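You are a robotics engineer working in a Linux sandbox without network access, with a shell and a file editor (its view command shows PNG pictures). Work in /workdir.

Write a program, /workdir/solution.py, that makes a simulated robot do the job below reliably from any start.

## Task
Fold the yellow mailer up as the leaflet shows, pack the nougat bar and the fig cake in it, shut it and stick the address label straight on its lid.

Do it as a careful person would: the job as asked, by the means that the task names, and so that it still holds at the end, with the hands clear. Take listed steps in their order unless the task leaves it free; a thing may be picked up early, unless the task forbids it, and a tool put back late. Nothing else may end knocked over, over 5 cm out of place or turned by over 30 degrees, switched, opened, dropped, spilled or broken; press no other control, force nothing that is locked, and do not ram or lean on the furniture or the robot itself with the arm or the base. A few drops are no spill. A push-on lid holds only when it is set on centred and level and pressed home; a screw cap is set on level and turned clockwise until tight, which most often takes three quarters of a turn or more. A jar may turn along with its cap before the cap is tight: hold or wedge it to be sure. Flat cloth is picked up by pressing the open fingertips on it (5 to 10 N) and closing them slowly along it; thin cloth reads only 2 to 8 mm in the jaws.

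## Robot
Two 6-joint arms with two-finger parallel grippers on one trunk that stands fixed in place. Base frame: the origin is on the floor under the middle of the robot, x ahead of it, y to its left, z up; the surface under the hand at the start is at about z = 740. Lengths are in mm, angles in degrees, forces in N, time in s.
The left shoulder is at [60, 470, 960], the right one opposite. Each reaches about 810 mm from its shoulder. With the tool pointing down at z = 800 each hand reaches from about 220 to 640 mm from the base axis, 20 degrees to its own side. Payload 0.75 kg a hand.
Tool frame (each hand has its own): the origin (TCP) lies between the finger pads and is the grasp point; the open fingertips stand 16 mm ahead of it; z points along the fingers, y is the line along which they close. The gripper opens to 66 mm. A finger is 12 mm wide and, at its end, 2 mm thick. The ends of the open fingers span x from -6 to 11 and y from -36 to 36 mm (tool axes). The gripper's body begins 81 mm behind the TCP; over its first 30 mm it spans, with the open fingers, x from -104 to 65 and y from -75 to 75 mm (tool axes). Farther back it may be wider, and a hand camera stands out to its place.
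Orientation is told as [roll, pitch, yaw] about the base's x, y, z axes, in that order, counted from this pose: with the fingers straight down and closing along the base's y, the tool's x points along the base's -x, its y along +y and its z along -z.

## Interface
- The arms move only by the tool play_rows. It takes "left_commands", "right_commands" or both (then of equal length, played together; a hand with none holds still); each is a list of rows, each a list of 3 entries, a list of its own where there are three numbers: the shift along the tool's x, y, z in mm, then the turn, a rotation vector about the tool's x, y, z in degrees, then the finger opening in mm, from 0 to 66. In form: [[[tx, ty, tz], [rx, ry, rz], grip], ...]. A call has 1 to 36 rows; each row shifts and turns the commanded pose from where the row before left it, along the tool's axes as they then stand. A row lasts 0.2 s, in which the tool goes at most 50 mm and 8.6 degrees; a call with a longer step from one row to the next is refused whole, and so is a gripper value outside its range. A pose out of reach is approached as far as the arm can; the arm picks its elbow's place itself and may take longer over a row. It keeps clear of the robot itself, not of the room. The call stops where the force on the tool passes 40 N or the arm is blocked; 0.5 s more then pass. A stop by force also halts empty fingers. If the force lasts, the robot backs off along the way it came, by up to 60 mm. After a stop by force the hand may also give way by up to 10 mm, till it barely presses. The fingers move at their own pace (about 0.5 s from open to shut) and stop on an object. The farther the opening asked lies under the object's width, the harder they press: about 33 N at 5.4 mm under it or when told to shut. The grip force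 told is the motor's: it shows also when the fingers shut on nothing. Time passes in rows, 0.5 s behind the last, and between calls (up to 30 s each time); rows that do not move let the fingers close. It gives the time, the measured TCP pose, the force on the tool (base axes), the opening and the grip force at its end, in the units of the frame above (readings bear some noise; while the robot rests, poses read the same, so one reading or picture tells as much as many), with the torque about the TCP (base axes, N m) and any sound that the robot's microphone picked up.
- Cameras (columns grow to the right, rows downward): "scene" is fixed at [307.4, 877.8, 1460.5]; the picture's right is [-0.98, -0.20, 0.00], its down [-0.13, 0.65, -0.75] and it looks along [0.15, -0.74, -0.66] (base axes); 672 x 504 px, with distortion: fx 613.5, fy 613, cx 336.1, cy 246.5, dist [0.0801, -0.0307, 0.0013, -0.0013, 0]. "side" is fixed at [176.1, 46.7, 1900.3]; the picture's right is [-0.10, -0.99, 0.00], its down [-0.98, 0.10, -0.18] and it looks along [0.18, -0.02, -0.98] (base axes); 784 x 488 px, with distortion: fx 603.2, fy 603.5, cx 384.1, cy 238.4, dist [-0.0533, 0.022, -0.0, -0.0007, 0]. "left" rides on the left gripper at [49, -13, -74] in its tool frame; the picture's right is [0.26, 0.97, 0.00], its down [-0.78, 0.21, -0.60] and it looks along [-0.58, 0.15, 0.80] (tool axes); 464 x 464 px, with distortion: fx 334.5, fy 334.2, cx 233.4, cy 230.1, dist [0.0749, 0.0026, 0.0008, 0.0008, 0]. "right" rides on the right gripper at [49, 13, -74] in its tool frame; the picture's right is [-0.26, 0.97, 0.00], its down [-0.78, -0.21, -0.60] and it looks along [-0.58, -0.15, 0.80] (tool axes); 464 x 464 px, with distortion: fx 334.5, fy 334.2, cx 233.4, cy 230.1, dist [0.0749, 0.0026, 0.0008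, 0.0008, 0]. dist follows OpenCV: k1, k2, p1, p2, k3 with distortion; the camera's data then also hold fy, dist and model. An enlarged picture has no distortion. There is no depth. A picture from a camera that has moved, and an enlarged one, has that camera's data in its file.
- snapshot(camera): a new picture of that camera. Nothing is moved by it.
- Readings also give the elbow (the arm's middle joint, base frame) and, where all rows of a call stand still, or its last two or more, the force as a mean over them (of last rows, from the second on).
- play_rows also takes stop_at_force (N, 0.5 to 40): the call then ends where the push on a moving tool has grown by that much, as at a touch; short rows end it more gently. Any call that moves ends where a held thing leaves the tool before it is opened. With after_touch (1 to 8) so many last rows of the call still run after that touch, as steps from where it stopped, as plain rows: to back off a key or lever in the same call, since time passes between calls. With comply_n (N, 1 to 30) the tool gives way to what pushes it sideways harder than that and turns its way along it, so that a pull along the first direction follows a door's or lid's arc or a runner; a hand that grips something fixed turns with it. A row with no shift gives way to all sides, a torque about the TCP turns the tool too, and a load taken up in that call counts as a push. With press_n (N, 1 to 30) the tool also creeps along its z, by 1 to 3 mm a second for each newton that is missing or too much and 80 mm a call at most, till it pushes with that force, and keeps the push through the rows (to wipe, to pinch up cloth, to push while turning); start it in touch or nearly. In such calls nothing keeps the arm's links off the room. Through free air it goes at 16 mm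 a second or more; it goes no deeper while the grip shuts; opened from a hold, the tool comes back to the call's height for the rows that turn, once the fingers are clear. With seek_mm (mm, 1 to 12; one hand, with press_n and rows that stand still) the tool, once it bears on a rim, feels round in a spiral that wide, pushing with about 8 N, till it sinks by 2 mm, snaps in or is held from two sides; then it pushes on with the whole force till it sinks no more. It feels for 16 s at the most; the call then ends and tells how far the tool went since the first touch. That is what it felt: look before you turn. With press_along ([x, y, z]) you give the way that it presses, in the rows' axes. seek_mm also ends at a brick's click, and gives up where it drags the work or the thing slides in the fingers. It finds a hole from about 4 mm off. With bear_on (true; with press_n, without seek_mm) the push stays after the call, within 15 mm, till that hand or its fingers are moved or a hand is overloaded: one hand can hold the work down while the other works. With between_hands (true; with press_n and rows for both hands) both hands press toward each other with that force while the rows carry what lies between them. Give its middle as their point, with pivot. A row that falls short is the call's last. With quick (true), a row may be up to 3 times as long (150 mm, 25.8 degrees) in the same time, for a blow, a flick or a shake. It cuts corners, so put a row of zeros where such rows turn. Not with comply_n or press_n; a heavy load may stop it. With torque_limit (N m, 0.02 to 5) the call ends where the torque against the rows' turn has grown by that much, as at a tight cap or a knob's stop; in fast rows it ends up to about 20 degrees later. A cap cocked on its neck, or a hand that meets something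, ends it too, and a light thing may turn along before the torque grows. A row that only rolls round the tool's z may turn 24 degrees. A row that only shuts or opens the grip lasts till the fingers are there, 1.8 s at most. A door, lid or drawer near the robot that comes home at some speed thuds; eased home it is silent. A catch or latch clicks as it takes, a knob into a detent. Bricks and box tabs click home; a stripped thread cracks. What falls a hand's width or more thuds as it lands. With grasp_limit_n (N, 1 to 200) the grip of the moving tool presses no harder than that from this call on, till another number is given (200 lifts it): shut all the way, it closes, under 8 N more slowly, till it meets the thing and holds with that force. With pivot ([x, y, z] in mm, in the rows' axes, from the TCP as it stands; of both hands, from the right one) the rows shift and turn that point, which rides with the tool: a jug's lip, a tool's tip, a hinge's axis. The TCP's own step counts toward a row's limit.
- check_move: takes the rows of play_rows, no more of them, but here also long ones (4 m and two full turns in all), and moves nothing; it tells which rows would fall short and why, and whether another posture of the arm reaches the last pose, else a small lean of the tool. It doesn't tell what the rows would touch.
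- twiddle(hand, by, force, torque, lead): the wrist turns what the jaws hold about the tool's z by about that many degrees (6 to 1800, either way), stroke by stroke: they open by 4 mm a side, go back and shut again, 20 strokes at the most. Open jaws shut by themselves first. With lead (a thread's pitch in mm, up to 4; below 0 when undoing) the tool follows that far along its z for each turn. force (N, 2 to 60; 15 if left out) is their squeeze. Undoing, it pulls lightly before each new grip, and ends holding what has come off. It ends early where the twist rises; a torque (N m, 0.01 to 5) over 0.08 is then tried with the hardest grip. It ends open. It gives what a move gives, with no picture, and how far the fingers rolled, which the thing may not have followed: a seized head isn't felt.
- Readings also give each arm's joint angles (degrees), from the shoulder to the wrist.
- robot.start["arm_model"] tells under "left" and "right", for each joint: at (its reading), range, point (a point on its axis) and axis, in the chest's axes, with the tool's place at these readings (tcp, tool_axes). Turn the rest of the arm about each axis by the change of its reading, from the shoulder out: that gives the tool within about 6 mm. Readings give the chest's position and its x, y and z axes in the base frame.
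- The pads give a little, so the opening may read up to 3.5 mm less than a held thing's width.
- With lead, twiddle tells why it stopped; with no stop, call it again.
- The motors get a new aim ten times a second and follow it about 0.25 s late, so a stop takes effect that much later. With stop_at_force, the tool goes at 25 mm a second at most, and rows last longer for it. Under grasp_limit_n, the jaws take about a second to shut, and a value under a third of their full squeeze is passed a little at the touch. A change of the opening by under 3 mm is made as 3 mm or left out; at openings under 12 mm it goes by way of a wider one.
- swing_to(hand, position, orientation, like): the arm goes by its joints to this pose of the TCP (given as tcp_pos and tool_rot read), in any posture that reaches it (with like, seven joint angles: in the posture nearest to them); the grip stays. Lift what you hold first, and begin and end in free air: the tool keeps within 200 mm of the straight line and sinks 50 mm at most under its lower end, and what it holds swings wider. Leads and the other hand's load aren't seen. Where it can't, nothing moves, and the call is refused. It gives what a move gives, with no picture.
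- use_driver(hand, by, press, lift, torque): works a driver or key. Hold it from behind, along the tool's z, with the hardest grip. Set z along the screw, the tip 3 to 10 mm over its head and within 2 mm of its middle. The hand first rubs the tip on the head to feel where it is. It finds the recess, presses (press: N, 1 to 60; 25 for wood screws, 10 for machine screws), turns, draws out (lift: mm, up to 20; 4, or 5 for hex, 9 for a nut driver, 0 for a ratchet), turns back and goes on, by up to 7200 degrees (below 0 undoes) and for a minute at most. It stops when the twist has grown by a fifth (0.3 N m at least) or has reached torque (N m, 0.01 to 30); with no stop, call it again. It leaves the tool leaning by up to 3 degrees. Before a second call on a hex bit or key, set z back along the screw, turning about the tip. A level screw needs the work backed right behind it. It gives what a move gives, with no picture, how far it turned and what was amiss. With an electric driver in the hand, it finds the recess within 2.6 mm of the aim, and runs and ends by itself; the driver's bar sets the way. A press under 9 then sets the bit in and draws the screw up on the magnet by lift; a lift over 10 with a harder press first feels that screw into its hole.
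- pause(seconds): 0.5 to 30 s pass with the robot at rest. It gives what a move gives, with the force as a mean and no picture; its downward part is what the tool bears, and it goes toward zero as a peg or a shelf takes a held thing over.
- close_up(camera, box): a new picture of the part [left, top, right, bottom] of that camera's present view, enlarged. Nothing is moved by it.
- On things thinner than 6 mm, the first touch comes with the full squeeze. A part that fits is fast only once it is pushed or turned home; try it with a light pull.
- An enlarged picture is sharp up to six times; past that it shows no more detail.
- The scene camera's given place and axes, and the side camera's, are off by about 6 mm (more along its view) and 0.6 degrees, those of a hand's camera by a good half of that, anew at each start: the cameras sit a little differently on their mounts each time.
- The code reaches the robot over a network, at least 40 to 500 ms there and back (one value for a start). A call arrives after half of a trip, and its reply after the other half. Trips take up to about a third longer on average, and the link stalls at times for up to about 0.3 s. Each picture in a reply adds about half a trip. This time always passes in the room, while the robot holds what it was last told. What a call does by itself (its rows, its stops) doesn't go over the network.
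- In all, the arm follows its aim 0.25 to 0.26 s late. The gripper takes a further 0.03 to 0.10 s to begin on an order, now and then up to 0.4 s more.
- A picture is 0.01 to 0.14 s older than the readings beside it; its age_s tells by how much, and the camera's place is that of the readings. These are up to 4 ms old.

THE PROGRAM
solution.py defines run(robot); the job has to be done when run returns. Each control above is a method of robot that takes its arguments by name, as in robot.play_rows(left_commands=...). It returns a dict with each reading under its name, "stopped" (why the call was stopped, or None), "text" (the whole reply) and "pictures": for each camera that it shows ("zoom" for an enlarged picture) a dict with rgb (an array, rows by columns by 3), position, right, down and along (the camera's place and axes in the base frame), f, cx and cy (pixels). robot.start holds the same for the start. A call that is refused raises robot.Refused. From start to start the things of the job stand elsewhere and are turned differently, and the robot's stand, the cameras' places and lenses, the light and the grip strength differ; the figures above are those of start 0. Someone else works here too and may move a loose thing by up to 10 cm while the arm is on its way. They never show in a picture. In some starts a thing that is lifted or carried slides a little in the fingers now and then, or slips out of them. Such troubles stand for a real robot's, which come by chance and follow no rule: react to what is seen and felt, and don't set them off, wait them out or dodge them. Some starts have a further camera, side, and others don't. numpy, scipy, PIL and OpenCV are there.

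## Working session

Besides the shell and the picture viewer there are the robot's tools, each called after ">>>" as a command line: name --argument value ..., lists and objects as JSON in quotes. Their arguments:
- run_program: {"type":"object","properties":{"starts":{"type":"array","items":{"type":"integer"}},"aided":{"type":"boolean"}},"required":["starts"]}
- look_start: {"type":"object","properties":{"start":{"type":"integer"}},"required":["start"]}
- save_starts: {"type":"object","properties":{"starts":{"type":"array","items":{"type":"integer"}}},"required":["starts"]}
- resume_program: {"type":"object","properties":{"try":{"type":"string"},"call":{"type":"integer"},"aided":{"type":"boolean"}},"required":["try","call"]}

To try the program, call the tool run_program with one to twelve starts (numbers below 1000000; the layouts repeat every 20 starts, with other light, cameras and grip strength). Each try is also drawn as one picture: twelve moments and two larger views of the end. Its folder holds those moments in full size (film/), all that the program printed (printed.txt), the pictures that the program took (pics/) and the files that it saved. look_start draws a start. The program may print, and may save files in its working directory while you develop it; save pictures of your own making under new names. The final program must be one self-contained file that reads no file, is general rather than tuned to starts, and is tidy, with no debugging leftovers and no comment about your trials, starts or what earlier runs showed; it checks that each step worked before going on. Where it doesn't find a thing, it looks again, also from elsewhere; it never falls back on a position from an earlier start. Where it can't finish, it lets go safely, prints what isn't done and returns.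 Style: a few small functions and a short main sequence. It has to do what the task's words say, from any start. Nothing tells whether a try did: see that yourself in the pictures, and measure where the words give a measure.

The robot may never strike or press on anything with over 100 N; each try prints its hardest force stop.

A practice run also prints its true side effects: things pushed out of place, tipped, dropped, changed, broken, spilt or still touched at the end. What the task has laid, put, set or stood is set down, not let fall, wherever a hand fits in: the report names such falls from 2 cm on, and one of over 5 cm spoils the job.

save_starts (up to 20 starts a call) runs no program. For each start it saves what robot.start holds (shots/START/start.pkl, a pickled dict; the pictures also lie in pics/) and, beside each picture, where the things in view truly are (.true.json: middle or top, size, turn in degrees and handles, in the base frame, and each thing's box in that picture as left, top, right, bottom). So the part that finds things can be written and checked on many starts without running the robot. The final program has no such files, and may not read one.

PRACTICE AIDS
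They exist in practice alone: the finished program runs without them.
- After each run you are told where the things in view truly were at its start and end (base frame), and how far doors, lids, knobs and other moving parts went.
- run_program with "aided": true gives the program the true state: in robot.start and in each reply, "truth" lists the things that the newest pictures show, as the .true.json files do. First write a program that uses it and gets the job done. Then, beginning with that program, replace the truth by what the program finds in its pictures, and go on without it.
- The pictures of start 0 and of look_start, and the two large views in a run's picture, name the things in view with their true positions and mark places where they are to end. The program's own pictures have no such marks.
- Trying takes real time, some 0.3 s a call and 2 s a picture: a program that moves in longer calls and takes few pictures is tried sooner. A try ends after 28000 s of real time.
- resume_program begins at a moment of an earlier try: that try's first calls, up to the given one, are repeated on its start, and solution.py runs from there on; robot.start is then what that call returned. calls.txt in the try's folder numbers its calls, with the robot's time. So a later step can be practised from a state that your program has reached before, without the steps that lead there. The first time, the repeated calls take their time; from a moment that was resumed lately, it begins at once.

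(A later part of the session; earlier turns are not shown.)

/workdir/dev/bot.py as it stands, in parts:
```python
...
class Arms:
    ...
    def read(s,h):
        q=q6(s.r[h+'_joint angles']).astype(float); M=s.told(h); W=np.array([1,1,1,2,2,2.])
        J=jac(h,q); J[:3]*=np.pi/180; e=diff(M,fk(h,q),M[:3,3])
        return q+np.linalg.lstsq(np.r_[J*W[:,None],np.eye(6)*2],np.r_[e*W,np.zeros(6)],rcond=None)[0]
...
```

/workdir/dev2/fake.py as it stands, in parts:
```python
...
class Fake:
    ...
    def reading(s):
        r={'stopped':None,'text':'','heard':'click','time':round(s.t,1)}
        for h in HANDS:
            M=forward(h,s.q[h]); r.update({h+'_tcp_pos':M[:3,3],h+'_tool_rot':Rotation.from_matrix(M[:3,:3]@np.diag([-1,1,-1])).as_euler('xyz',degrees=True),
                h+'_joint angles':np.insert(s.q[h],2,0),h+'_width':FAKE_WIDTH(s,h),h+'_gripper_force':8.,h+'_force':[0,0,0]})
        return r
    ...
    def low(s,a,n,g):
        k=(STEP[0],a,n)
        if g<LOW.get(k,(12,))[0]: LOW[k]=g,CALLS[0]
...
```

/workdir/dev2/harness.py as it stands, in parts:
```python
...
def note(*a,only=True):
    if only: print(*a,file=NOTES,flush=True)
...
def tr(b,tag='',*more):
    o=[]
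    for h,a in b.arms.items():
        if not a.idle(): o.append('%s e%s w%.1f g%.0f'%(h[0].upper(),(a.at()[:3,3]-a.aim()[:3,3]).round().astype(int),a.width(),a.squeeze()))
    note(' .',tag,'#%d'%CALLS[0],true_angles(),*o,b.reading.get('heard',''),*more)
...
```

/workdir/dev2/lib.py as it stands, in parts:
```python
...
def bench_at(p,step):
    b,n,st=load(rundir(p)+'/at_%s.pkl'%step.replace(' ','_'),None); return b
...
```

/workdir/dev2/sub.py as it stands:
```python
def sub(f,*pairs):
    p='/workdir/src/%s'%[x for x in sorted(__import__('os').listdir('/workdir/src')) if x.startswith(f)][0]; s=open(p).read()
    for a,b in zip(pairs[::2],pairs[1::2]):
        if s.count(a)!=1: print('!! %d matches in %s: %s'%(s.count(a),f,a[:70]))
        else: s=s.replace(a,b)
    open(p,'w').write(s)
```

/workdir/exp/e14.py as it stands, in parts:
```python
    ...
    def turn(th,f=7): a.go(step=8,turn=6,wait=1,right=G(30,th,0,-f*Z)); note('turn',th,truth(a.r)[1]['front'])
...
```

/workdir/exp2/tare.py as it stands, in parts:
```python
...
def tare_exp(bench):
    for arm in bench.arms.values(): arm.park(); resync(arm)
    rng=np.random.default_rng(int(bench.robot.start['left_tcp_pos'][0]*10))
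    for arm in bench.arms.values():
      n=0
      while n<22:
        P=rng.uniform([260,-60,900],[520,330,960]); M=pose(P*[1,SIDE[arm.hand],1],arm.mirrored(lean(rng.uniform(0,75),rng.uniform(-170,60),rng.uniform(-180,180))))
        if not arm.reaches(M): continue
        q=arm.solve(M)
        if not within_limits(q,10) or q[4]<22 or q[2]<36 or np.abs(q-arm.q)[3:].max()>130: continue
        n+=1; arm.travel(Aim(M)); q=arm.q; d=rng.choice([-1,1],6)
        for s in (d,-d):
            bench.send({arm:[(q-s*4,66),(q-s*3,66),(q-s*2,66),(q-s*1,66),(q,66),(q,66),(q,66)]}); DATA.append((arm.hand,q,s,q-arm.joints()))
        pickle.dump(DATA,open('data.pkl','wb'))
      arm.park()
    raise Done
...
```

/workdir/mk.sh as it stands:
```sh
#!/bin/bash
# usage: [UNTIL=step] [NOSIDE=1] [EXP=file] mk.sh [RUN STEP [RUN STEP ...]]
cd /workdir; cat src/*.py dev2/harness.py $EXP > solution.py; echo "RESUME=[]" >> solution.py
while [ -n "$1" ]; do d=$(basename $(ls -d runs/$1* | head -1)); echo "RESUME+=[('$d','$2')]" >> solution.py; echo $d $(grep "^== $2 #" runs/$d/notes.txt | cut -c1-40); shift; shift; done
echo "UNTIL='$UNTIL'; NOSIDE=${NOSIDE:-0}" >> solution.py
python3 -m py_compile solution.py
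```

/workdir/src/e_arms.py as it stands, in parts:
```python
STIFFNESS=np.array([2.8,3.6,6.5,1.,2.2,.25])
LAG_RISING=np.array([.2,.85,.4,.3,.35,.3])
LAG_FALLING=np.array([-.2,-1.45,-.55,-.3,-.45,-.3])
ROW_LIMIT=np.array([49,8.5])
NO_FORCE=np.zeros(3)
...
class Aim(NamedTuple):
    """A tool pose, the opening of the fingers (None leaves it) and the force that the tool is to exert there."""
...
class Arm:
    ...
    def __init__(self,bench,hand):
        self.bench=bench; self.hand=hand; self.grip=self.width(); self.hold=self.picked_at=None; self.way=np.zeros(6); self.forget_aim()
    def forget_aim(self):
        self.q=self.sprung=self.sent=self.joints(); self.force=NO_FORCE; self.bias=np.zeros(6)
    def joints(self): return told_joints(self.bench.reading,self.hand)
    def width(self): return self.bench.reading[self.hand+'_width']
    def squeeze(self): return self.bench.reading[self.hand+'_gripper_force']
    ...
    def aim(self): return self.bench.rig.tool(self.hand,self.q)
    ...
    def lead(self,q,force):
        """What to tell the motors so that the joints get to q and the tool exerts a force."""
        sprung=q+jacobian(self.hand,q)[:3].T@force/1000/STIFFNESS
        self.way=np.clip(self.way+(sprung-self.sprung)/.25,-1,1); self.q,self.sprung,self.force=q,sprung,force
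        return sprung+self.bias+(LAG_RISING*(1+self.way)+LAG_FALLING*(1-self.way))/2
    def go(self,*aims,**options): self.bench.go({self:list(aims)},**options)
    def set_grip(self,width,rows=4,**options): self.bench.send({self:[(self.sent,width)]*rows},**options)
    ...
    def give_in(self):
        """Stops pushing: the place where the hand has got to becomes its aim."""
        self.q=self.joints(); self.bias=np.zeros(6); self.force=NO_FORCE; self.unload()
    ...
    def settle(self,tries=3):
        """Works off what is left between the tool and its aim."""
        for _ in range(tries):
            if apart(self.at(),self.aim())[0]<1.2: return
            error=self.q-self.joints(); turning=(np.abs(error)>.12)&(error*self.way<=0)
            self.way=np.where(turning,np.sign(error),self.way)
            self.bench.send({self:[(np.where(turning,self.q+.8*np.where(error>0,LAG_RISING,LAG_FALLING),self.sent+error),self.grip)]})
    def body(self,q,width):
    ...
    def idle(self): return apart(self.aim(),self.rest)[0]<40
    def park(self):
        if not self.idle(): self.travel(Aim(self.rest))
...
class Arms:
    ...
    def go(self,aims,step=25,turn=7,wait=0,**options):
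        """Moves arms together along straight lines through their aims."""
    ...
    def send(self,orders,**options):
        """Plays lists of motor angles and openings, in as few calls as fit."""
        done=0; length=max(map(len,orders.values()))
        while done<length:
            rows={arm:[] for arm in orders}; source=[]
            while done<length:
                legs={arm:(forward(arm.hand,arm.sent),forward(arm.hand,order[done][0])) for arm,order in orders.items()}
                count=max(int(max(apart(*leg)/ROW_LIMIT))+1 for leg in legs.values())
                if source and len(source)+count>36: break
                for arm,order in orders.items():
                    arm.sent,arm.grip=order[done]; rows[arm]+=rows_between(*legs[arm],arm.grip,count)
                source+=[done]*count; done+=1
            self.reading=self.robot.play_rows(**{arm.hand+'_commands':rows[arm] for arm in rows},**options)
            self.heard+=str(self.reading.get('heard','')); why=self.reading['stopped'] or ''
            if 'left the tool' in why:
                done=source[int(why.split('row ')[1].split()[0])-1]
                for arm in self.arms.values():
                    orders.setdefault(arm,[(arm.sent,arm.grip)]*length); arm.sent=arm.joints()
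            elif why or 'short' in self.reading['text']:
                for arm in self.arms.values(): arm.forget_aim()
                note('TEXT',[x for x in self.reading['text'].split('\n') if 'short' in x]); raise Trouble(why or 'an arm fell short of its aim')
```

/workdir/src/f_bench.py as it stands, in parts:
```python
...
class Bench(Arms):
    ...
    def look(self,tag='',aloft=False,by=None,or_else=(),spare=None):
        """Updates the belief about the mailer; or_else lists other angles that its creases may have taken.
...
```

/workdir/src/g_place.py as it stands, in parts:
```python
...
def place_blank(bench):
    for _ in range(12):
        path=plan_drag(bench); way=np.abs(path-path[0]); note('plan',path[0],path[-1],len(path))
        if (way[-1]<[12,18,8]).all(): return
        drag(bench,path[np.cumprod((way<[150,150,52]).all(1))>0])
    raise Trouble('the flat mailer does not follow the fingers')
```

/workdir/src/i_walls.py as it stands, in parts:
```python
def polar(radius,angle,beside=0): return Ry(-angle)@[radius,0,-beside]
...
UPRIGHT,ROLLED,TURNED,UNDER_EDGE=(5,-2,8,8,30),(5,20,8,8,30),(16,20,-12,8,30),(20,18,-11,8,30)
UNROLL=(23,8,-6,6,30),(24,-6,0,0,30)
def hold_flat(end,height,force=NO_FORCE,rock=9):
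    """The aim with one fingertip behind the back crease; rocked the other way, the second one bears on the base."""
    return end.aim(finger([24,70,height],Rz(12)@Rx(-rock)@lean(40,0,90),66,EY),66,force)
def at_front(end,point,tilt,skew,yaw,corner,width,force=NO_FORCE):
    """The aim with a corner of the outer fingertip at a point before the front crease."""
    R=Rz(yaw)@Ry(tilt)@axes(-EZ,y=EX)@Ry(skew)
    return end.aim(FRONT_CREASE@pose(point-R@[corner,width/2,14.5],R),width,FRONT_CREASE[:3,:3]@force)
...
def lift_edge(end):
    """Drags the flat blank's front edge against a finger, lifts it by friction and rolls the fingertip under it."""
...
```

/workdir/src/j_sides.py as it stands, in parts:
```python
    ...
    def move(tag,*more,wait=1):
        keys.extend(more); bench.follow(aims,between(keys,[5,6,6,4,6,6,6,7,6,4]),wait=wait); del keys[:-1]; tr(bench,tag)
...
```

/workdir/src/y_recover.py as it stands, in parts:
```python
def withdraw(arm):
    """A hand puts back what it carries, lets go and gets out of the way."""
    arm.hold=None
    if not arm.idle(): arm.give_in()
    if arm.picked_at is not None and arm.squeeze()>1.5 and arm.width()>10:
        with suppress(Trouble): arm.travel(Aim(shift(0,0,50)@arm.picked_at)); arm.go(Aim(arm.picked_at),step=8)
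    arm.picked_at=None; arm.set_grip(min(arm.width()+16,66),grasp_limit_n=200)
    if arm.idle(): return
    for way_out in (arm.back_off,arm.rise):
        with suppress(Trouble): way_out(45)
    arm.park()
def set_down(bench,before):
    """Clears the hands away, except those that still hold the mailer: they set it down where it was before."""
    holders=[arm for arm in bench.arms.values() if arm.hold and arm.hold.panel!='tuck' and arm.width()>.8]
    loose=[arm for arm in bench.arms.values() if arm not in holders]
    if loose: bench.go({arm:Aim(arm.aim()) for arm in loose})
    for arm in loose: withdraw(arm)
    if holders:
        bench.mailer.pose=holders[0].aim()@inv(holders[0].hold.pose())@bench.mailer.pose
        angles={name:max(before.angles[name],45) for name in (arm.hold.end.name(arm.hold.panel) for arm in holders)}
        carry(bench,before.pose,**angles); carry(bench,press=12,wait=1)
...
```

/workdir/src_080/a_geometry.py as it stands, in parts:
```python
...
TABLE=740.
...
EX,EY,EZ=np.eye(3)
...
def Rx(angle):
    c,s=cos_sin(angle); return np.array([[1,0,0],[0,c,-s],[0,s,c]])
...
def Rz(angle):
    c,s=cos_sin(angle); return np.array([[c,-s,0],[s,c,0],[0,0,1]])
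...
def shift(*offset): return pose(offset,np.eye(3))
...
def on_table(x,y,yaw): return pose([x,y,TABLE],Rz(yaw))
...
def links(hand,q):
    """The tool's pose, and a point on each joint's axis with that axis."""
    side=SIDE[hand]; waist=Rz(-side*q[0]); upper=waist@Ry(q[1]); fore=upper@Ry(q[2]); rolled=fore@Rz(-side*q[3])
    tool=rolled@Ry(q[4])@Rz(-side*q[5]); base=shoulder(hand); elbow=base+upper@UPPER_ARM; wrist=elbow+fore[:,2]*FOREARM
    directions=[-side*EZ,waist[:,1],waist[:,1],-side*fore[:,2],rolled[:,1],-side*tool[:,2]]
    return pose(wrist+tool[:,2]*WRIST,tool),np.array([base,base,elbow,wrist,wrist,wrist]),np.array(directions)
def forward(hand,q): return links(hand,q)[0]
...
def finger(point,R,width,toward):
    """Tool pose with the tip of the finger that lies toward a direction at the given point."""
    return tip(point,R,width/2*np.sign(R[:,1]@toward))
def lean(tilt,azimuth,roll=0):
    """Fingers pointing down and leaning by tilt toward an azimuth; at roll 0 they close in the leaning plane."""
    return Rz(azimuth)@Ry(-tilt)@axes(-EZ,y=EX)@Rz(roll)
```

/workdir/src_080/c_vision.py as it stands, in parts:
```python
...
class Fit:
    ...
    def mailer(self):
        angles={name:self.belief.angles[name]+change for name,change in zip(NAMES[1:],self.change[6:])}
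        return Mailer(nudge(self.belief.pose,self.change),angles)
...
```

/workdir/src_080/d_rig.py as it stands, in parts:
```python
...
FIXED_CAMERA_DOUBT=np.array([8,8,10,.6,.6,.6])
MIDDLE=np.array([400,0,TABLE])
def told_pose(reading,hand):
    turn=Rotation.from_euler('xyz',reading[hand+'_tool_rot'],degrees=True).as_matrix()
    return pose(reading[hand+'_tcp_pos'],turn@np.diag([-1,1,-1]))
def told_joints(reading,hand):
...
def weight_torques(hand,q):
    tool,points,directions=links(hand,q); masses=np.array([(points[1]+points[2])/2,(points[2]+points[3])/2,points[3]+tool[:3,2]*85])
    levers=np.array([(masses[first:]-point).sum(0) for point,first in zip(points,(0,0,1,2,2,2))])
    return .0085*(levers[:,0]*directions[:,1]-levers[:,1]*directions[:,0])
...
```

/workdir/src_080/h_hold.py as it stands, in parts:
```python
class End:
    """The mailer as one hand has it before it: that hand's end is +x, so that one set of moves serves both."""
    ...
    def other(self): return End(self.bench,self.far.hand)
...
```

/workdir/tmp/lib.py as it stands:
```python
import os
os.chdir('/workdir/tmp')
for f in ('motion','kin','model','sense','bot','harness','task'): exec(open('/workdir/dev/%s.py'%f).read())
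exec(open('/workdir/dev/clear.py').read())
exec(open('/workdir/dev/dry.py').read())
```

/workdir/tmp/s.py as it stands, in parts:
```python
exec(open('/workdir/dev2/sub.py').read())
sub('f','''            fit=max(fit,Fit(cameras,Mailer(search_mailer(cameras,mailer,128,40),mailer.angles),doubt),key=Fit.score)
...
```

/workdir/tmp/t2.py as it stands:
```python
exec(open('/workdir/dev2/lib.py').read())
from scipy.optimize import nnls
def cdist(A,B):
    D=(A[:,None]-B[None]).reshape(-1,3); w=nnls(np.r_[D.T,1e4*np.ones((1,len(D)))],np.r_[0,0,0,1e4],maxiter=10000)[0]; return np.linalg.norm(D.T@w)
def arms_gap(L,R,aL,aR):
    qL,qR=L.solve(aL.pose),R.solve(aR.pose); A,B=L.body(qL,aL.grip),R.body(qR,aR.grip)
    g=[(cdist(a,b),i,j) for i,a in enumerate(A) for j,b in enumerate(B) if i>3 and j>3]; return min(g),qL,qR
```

```bash
cd /workdir; cat > tmp/t3.py <<'E'
exec(open('/workdir/tmp/t2.py').read())
b=bench_at('081_start157','front'); e=End(b,'left'); L,R=e.near,e.far
for hy,hl in ((12,40),(0,40),(-8,40),(0,48),(12,50),(-12,30),(-20,35)):
  def hold_flat(end,height,force=NO_FORCE,rock=9): return end.aim(finger([24,70,height],Rz(hy)@Rx(-rock)@lean(hl,0,90),66,EY),66,force)
  for yaw,y in ((-112,30),(-98,10)):
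    b.mailer.pose=on_table(404,y,yaw); o=[]
    for ang,post,rock in ((13,(10,-2,8,8,30),9),(13,(10,20,8,8,30),9),(13,TURNED,9),(20,UNDER_EDGE,8),(40,UNDER_EDGE,-1),(50,UNROLL[0],-1)):
      try: g,qL,qR=arms_gap(L,R,at_front(e,polar(60,ang,1.4),*post),hold_flat(e,5,rock=rock)); o.append('%d(%d) %d/%d'%(g[0],g[1],qR[3],qR[4]))
      except Trouble: o.append('-')
    print(hy,hl,yaw,*o,qR.round(),links('right',qR)[1][3].round(),sep=' | ')
E
python3 tmp/t3.py | sed 's/  */ /g'
```

```text
12 | 40 | -112 | 17(7) 48/16 | 10(7) 48/16 | 3(7) 48/16 | 12(7) 46/16 | 10(4) 15/10 | 17(4) 15/10 | [ 51. 52. 76. 16. 11. 161.] | [382. -77. 909.]
12 | 40 | -98 | 17(7) 57/28 | 10(7) 57/28 | 3(7) 57/28 | 12(7) 57/27 | 10(4) 52/18 | 17(4) 52/18 | [ 47. 52. 77. 53. 18. 111.] | [ 407. -102. 909.]
0 | 40 | -112 | 30(7) 56/26 | 24(7) 56/26 | 14(7) 56/26 | 24(7) 56/25 | 24(4) 49/16 | 37(4) 49/16 | [ 47. 52. 77. 49. 17. 116.] | [404. -97. 909.]
0 | 40 | -98 | 30(7) 56/39 | 24(7) 56/39 | 14(7) 56/39 | 24(7) 56/38 | 24(4) 57/28 | 37(4) 57/28 | [43. 53. 75. 58. 28. 95.] | [ 433. -117. 909.]
-8 | 40 | -112 | 41(7) 56/34 | 32(7) 56/34 | 25(7) 56/34 | 35(7) 56/33 | 38(4) 55/23 | 50(4) 55/23 | [ 45. 53. 76. 56. 23. 103.] | [ 421. -109. 909.]
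-8 | 40 | -98 | 41(7) 54/47 | 32(7) 54/47 | 25(7) 54/47 | 35(7) 54/46 | 38(4) 56/35 | 50(4) 56/35 | [41. 55. 71. 57. 36. 89.] | [ 452. -124. 909.]
0 | 48 | -112 | 38(7) 86/23 | 25(7) 86/23 | 21(7) 86/23 | 33(7) 87/22 | 34(4) 98/14 | 48(4) 98/14 | [46. 52. 83. 98. 15. 67.] | [ 396. -117. 888.]
0 | 48 | -98 | 38(7) 75/37 | 25(7) 75/37 | 21(7) 75/37 | 33(7) 75/36 | 34(4) 83/27 | 48(4) 83/27 | [42. 53. 79. 83. 28. 70.] | [ 430. -138. 888.]
12 | 50 | -112 | 23(7) 116/12 | 10(7) 116/12 | 6(7) 116/12 | 19(7) 118/11 | 16(4) 156/6 | 31(4) 156/6 | [ 50. 52. 84. 157. 7. 20.] | [367. -98. 882.]
12 | 50 | -98 | 23(7) 93/25 | 10(7) 93/25 | 6(7) 93/25 | 19(7) 94/24 | 16(4) 106/17 | 31(4) 106/17 | [ 45. 52. 84. 107. 18. 57.] | [ 398. -127. 882.]
-12 | 30 | -112 | 37(7) 37/47 | 33(7) 37/47 | 23(7) 37/47 | 31(7) 36/46 | 33(4) 30/35 | 44(4) 30/35 | [ 46. 55. 66. 31. 36. 124.] | [435. -83. 931.]
-12 | 30 | -98 | 37(7) 37/59 | 33(7) 37/59 | 23(7) 37/59 | 31(7) 37/57 | 33(4) 36/44 | 44(4) 36/44 | [ 43. 57. 62. 36. 45. 106.] | [460. -96. 931.]
-20 | 35 | -112 | 54(7) 45/49 | 44(7) 45/49 | 39(7) 45/49 | 47(7) 45/48 | 54(4) 44/36 | 65(4) 44/36 | [ 43. 55. 68. 45. 37. 103.] | [ 449. -106. 920.]
-20 | 35 | -98 | 54(7) 43/63 | 44(7) 43/63 | 39(7) 43/63 | 47(7) 43/61 | 54(4) 45/48 | 65(4) 45/48 | [40. 58. 61. 45. 49. 91.] | [ 479. -114. 920.]
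```

```bash
cd /workdir; cp -r src src_081; cat dev2/sub.py; cat dev2/fake.py | head -60; cat > tmp/ed.py <<'E'
exec(open('/workdir/dev2/sub.py').read())
sub('e',"""LAG_RISING=np.array([.2,.85,.4,.3,.35,.3])
LAG_FALLING=np.array([-.2,-1.45,-.55,-.3,-.45,-.3])
""","""SAG=np.array([0,.173,.109,.7,.25,0])
FRICTION=np.array([.13,.535,.4,.12,.19,.15])
FRICTION_BY_LOAD=np.array([0,.079,0,0,0,0])
""",
"self.hold=self.picked_at=None; self.way=np.zeros(6); self.forget_aim()","self.hold=self.picked_at=None; self.forget_aim()",
"""        self.q=self.sprung=self.sent=self.joints(); self.force=NO_FORCE; self.bias=np.zeros(6)
""","""        self.sprung=self.joints(); self.bias=self.way=np.zeros(6); self.sent=self.lead(self.sprung,NO_FORCE)
    def restate_aim(self):
        \"\"\"Tells the motors their aim outright: at the start, and after any stop, it is known only roughly.\"\"\"
        bench=self.bench; M=forward(self.hand,self.sent); turn=Rotation.from_matrix(M[:3,:3]@TOOL_DOWN).as_euler('xyz',degrees=True)
        with suppress(bench.robot.Refused):
            for _ in range(2):
                bench.reading=bench.robot.swing_to(hand=self.hand,position=M[:3,3].tolist(),orientation=turn.tolist(),like=np.insert(self.sent,2,0).tolist())
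                tr(bench,'restated '+self.hand,bench.reading['stopped'])
                if not bench.reading['stopped']: break
""",
"""        return sprung+self.bias+(LAG_RISING*(1+self.way)+LAG_FALLING*(1-self.way))/2
""","""        return sprung+self.bias+self.lag(self.way)
    def lag(self,way):
        \"\"\"How far weight and friction keep the joints from what the motors are told, as they turn one way or the other.\"\"\"
        weight=weight_torques(self.hand,self.q); return way*(FRICTION+FRICTION_BY_LOAD*np.abs(weight))-SAG*weight
""",
"self.q+.8*np.where(error>0,LAG_RISING,LAG_FALLING)","self.q+self.lag(.85*self.way)",
"""                    orders.setdefault(arm,[(arm.sent,arm.grip)]*length); arm.sent=arm.joints()
""","""                    arm.sent=orders[arm][max(done-1,0)][0] if arm in orders else arm.sent; arm.restate_aim()
""",
"""                for arm in self.arms.values(): arm.forget_aim()
                note('TEXT',[x for x in self.reading['text'].split('\\n') if 'short' in x]); raise""","""                note('TEXT',[x for x in self.reading['text'].split('\\n') if 'short' in x])
                for arm in self.arms.values(): arm.forget_aim(); arm.restate_aim()
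                raise""")
sub('d',"MIDDLE=np.array([400,0,TABLE])\n","MIDDLE=np.array([400,0,TABLE])\nTOOL_DOWN=np.diag([-1,1,-1])\n","turn@np.diag([-1,1,-1])","turn@TOOL_DOWN")
sub('z',"    for arm in bench.arms.values(): arm.park()\n","    for arm in bench.arms.values(): arm.restate_aim(); arm.park()\n")
sub('i',"Rz(12)@Rx(-rock)","Rz(-6)@Rx(-rock)")
E
python3 tmp/ed.py; grep -n "short" runs/081_start17[24]/notes.txt runs/081_start158/notes.txt | grep TEXT | cut -c1-330 | awk 'NR%3==1'
```

```text
def sub(f,*pairs):
    p='/workdir/src/%s'%[x for x in sorted(__import__('os').listdir('/workdir/src')) if x.startswith(f)][0]; s=open(p).read()
    for a,b in zip(pairs[::2],pairs[1::2]):
        if s.count(a)!=1: print('!! %d matches in %s: %s'%(s.count(a),f,a[:70]))
        else: s=s.replace(a,b)
    open(p,'w').write(s)
"""kinematic stand-in: python3 dev2/fake.py START  (runs /workdir/solution.py in tmp/fake)"""
import sys,os,json,glob,pickle
D='/workdir/tmp/fake/'+sys.argv[1]; os.makedirs(D,exist_ok=True); os.chdir(D)
exec(open('/workdir/solution.py').read()); RESUME=None
def things_of(s):
    T={}
    for f in sorted(glob.glob(f'/workdir/shots/{s}/pics/*.true.json')):
        for t in json.load(open(f))['things']: T[t['name']]=t
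    return T
class Fake:
    class Refused(Exception): pass
    def __init__(s,n):
        s.start=pickle.load(open(f'/workdir/shots/{n}/start.pkl','rb')); T=things_of(n); s.t=0; s.bench=None
        for p in s.start['pictures'].values(): p.pop('dist',None)
        s.rig=Rig(s.start); s.q={h:told_joints(s.start,h) for h in HANDS}; s.w={h:66 for h in HANDS}
        m=T['yellow mailer']; s.mailer=Mailer(on_table(*m['centre'][:2],m['yaw'])); s.first=None
        at=lambda t,z:pose([*t['centre'][:2],z],Rz(t['yaw'])); L=at(T['address label'],815.5)
        s.blocks={'nougat bar':(at(T['nougat bar'],757),(135,45,17),(225,215,190)),'fig cake':(at(T['fig cake'],758),(100,50,18),(110,30,90)),
            'feeder':(L@shift(0,57,-.5),(120,118,75),(55,57,62)),'leaflet':(on_table(750,330,0)@shift(0,0,100),(220,480,100),(200,200,190)),'label':(L,(76,50,.1),(235,235,235))}
    def reading(s):
        r={'stopped':None,'text':'','heard':'click','time':round(s.t,1)}
        for h in HANDS:
            M=forward(h,s.q[h]); r.update({h+'_tcp_pos':M[:3,3],h+'_tool_rot':Rotation.from_matrix(M[:3,:3]@np.diag([-1,1,-1])).as_euler('xyz',degrees=True),
                h+'_joint angles':np.insert(s.q[h],2,0),h+'_width':FAKE_WIDTH(s,h),h+'_gripper_force':8.,h+'_force':[0,0,0]})
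        return r
    def play_rows(s,**k):
        for h in HANDS:
            rows=k.get(h+'_commands') or []; assert len(rows)<=36; M=forward(h,s.q[h])
            for t,r,g in rows:
                assert np.linalg.norm(t)<=50 and np.linalg.norm(r)<=8.6 and 0<=g<=66,(t,r,g)
                M=M@pose(t,rot(r)); s.q[h]=inverse(h,M,s.q[h]); s.w[h]=g
                s.clash(h,M)
        if s.bench and s.bench.mailer is not None and MOVED[0] and STEP[0]!='place':
            for n,(B,size,_) in s.blocks.items():
                if n not in GONE: s.low('mailer',n,box_gap(apply(inv(B),s.bench.mailer.points()),-np.array(size)/[2,2,1],np.array(size)*[.5,.5,0]))
        s.t+=.5+.2*len(k.get('left_commands') or k['right_commands']); return s.reading()
    def low(s,a,n,g):
        k=(STEP[0],a,n)
        if g<LOW.get(k,(12,))[0]: LOW[k]=g,CALLS[0]
    def clash(s,h,M):
        j=links(h,s.q[h])[1]; P=[p for p in hand_shape(s.w[h])]; P=apply(M,np.concatenate([p+(p[::-1]-p)*t for p in P for t in (0,.2,.4)]+[p+(np.roll(p,1,0)-p)*.5 for p in P]+[p+(np.roll(p,2,0)-p)*.5 for p in P]))
        P=np.r_[P,np.concatenate([j[2]+(j[3]-j[2])*t+corners(*[(-23,23)]*3) for t in (.6,.8,1)])]
        s.low(h,'plate',box_gap(P,*PLATE))
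        if P[:,2].min()<TABLE-4: s.low(h,'table',P[:,2].min()-TABLE)
        for n,(B,size,_) in s.blocks.items():
            if n in GONE or n=='label' or (n,STEP[0]) in (('fig cake','cake'),('nougat bar','nougat')): continue
            L=apply(inv(B),P)+[0,0,size[2]/2]; d=np.abs(L)-np.array(size)/2; s.low(h,n,(np.linalg.norm(np.maximum(d,0),axis=1)+np.minimum(d.max(1),0)).min())
    def draw(s,p):
        c=Camera(p); im=np.full(p['rgb'].shape,(55,105,100),np.uint8); faces=[]; b=s.bench
        if b.mailer is not None and len(b.rig.views)>7 and MOVED[0]: s.mailer=Mailer(b.mailer.pose,b.mailer.angles)
        for F,n in zip(s.mailer.frames(),NAMES):
            for z in (0,CARD): faces.append((apply(F,np.c_[PANELS[n][3],np.full(len(PANELS[n][3]),z)]),np.array([225,180,30])*(.6+.4*abs(F[:3,2]@unit([.3,.2,.9]))),0))
        for i,(M,size,col) in enumerate(s.blocks.values()):
            faces.append((apply(M,corners((-size[0]/2,size[0]/2),(-size[1]/2,size[1]/2),(0,-size[2]))),col,1+i))
        for V,col,k in sorted(faces,key=lambda f:(f[2]>0)*-1e4+(f[2]==5)*5e3-np.linalg.norm(f[0].mean(0)-c.pose[:3,3])+(f[2]==5)*2e4):
            if apply(inv(c.pose),V)[:,2].min()<20: continue
            uv=np.round(c.project(V)*16).astype(np.int32); cv2.fillPoly(im,[cv2.convexHull(uv) if k else uv],[float(x) for x in col],cv2.LINE_AA,4)
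        return {**p,'rgb':im}
    def snapshot(s,camera):
        M=forward(camera,s.q[camera])@s.rig.mount[camera]
runs/081_start172/notes.txt:97:TEXT ['left hand out of reach, approached as far as the arm can: row 5 (row 5: the arm would meet the other arm; short by 7.0 mm and 0.0 degrees)']
runs/081_start172/notes.txt:103:TEXT ['left hand out of reach, approached as far as the arm can: row 1 (row 1: the arm would meet the other arm; short by 12.0 mm and 1.0 degrees)', 'right hand out of reach, approached as far as the arm can: row 1 (row 1: the arm would meet the other arm; short by 14.0 mm and 2.0 degrees)']
runs/081_start174/notes.txt:65:TEXT ['left hand out of reach, approached as far as the arm can: row 5 (row 5: the arm would meet the other arm; short by 7.0 mm and 0.0 degrees)']
runs/081_start174/notes.txt:71:TEXT ['left hand out of reach, approached as far as the arm can: row 1 (row 1: the arm would meet the other arm; short by 11.0 mm and 1.0 degrees)', 'right hand out of reach, approached as far as the arm can: row 1 (row 1: the arm would meet the other arm; short by 15.0 mm and 2.0 degrees)']
runs/081_start174/notes.txt:75:TEXT ['right hand out of reach, approached as far as the arm can: row 1 (row 1: the arm would meet the other arm; short by 15.0 mm and 2.0 degrees)']
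runs/081_start158/notes.txt:191:TEXT ["left hand out of reach, approached as far as the arm can: row 1 (row 1: the arm would meet the robot's body; short by 6.0 mm and 1.0 degrees)"]
runs/081_start158/notes.txt:197:TEXT ["left hand out of reach, approached as far as the arm can: row 1 (row 1: the arm would meet the robot's body; short by 6.0 mm and 1.0 degrees)"]
```

```bash
cd /workdir; cat > tmp/ed.py <<'E'
exec(open('/workdir/dev2/sub.py').read())
sub('y',"""def withdraw(arm):""","""def try_to(move,*arguments):
    with suppress(Trouble): move(*arguments)
def withdraw(arm):""",
"    if not arm.idle(): arm.give_in()\n","    if not arm.idle(): try_to(arm.give_in)\n",
"arm.picked_at=None; arm.set_grip(min(arm.width()+16,66),grasp_limit_n=200)\n","arm.picked_at=None\n    with suppress(Trouble): arm.set_grip(min(arm.width()+16,66),grasp_limit_n=200)\n",
"""    if arm.idle(): return
    for way_out in (arm.back_off,arm.rise):
        with suppress(Trouble): way_out(45)
    arm.park()
""","""    if not arm.idle(): try_to(arm.back_off,45); try_to(arm.rise,45); try_to(arm.park); arm.park()
""",
"    if loose: bench.go({arm:Aim(arm.aim()) for arm in loose})\n","    if loose: try_to(bench.go,{arm:Aim(arm.aim()) for arm in loose})\n")
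E
python3 tmp/ed.py
cat > exp2/lift.py <<'E'
import inspect
def variant(t,old=False,sk=20):
    if old: return (t,2,-8,-3,30),(t,-sk,-8,-3,30),(18,-sk,13,-3,30),(22,-sk,13,-3,30)
    return (t,-2,8,8,30),(t,sk,8,8,30),(max(16,t+2),sk,-12,8,30),(20,sk-2,-11,8,30)
class Lifted(Exception): pass
_lead=lead_front
def lead_front(end,*keys):
    _lead(end,*keys)
    if keys[-1][-1]==3: raise Lifted
def lift_exp(end):
    global UPRIGHT,ROLLED,TURNED,UNDER_EDGE
    bench=end.bench; V=[(5,),(10,),(14,)]; k=int(bench.robot.start['left_tcp_pos'][0]*10)
    for i in range(6):
        v=V[(i+k)%3]; UPRIGHT,ROLLED,TURNED,UNDER_EDGE=variant(*v); place_blank(bench)
        try: lift_edge(end)
        except Lifted: note('RESULT',v,'ok' if TRUTH.get('front',0)>6 else 'LATE',TRUTH.get('front'),'g %.1f'%end.near.squeeze())
        except Trouble as t: note('RESULT',v,'FAIL',str(t)[:150])
        try:
            end.near.go(at_front(end,polar(72,10,1.4),*UNDER_EDGE),step=6); bench.go({arm:Aim(arm.aim()) for arm in bench.arms.values()}); bench.go({arm:Aim(shift(0,0,50)@arm.aim()) for arm in bench.arms.values()})
        except Trouble as t: note('TROUBLE',t)
        for arm in bench.arms.values(): arm.park()
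        end['front']=0; bench.look('flat')
    raise Done
raise_front=lift_exp
E
NOSIDE=2 EXP=exp2/lift.py ./mk.sh; grep -n "def swing_to" dev2/fake.py; sed -n 60,100p dev2/fake.py
```

```text
        M=forward(camera,s.q[camera])@s.rig.mount[camera]
        return {'pictures':{camera:s.draw({**s.start['pictures'][camera],'position':M[:3,3],'right':M[:3,0],'down':M[:3,1],'along':M[:3,2]})}}
    def close_up(s,camera,box):
        p=s.start['pictures'][camera]; H,W=p['rgb'].shape[:2]; assert 0<=box[0]<box[2]<=W and 0<=box[1]<box[3]<=H,box
        k=672/max(box[2]-box[0],box[3]-box[1]); rgb=np.zeros((int(k*(box[3]-box[1])),int(k*(box[2]-box[0])),3))
        return {'pictures':{'zoom':s.draw({**p,'rgb':rgb,'f':p['f']*k,'fy':p['f']*k,'cx':(p['cx']-box[0])*k,'cy':(p['cy']-box[1])*k})}}
MOVED=[False]; STEP=['']; LOW={}; GONE={'label'}
def FAKE_WIDTH(s,h):
    m=s.bench.mailer; return max(s.w[h],8. if m and m.angles[h+" inner"]>80 and forward(h,s.q[h])[2,3]<790 else 2.)
if __name__=='__main__':
    robot=Fake(int(sys.argv[1])); LAG_RISING*=0; LAG_FALLING*=0; STIFFNESS*=1e3
    _steps=steps
    def steps(b): robot.bench=b; return _steps(b)
    _mark=mark
    def mark(b,name): _mark(b,name); MOVED[0]|=name=='place'; STEP[0]=name; GONE.update({'nougat':['fig cake'],'tuck':['nougat bar']}.get(name,[]))
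    _rake=rake
    def rake(arm,t,w): _rake(arm,t,w); B=robot.blocks[t.name]; robot.blocks[t.name]=(shift(42,0,0)@B[0],*B[1:]); print('raked',t.name)
    _spot=spot
    def spot(b,t,c,g,*a): return (1,g) if t is LABEL and a[0]<50 else _spot(b,t,c,g,*a)
    def check_grip(arm,thing):
        if arm.picked_at is not None and arm.picked_at[2,2]>-.99: B=robot.blocks[thing.name]; robot.blocks[thing.name]=(shift(65,0,0)@B[0],*B[1:]); print('drawn',thing.name)
    run(robot); print(sys.argv[1],'END',STEP[0],'; '.join('%s %s-%s %.0f#%d'%(*k,*g) for k,g in LOW.items()))
```

```bash
cd /workdir; python3 - <<'E'
s=open('dev2/fake.py').read()
s=s.replace("LAG_RISING*=0; LAG_FALLING*=0;","SAG*=0; FRICTION*=0; FRICTION_BY_LOAD*=0;").replace("    def low(s,a,n,g):","    def swing_to(s,hand,position,orientation,like): s.q[hand]=np.delete(like,2); return s.reading()\n    def low(s,a,n,g):")
open('dev2/fake.py','w').write(s)
E
```

```text
(no output)
```

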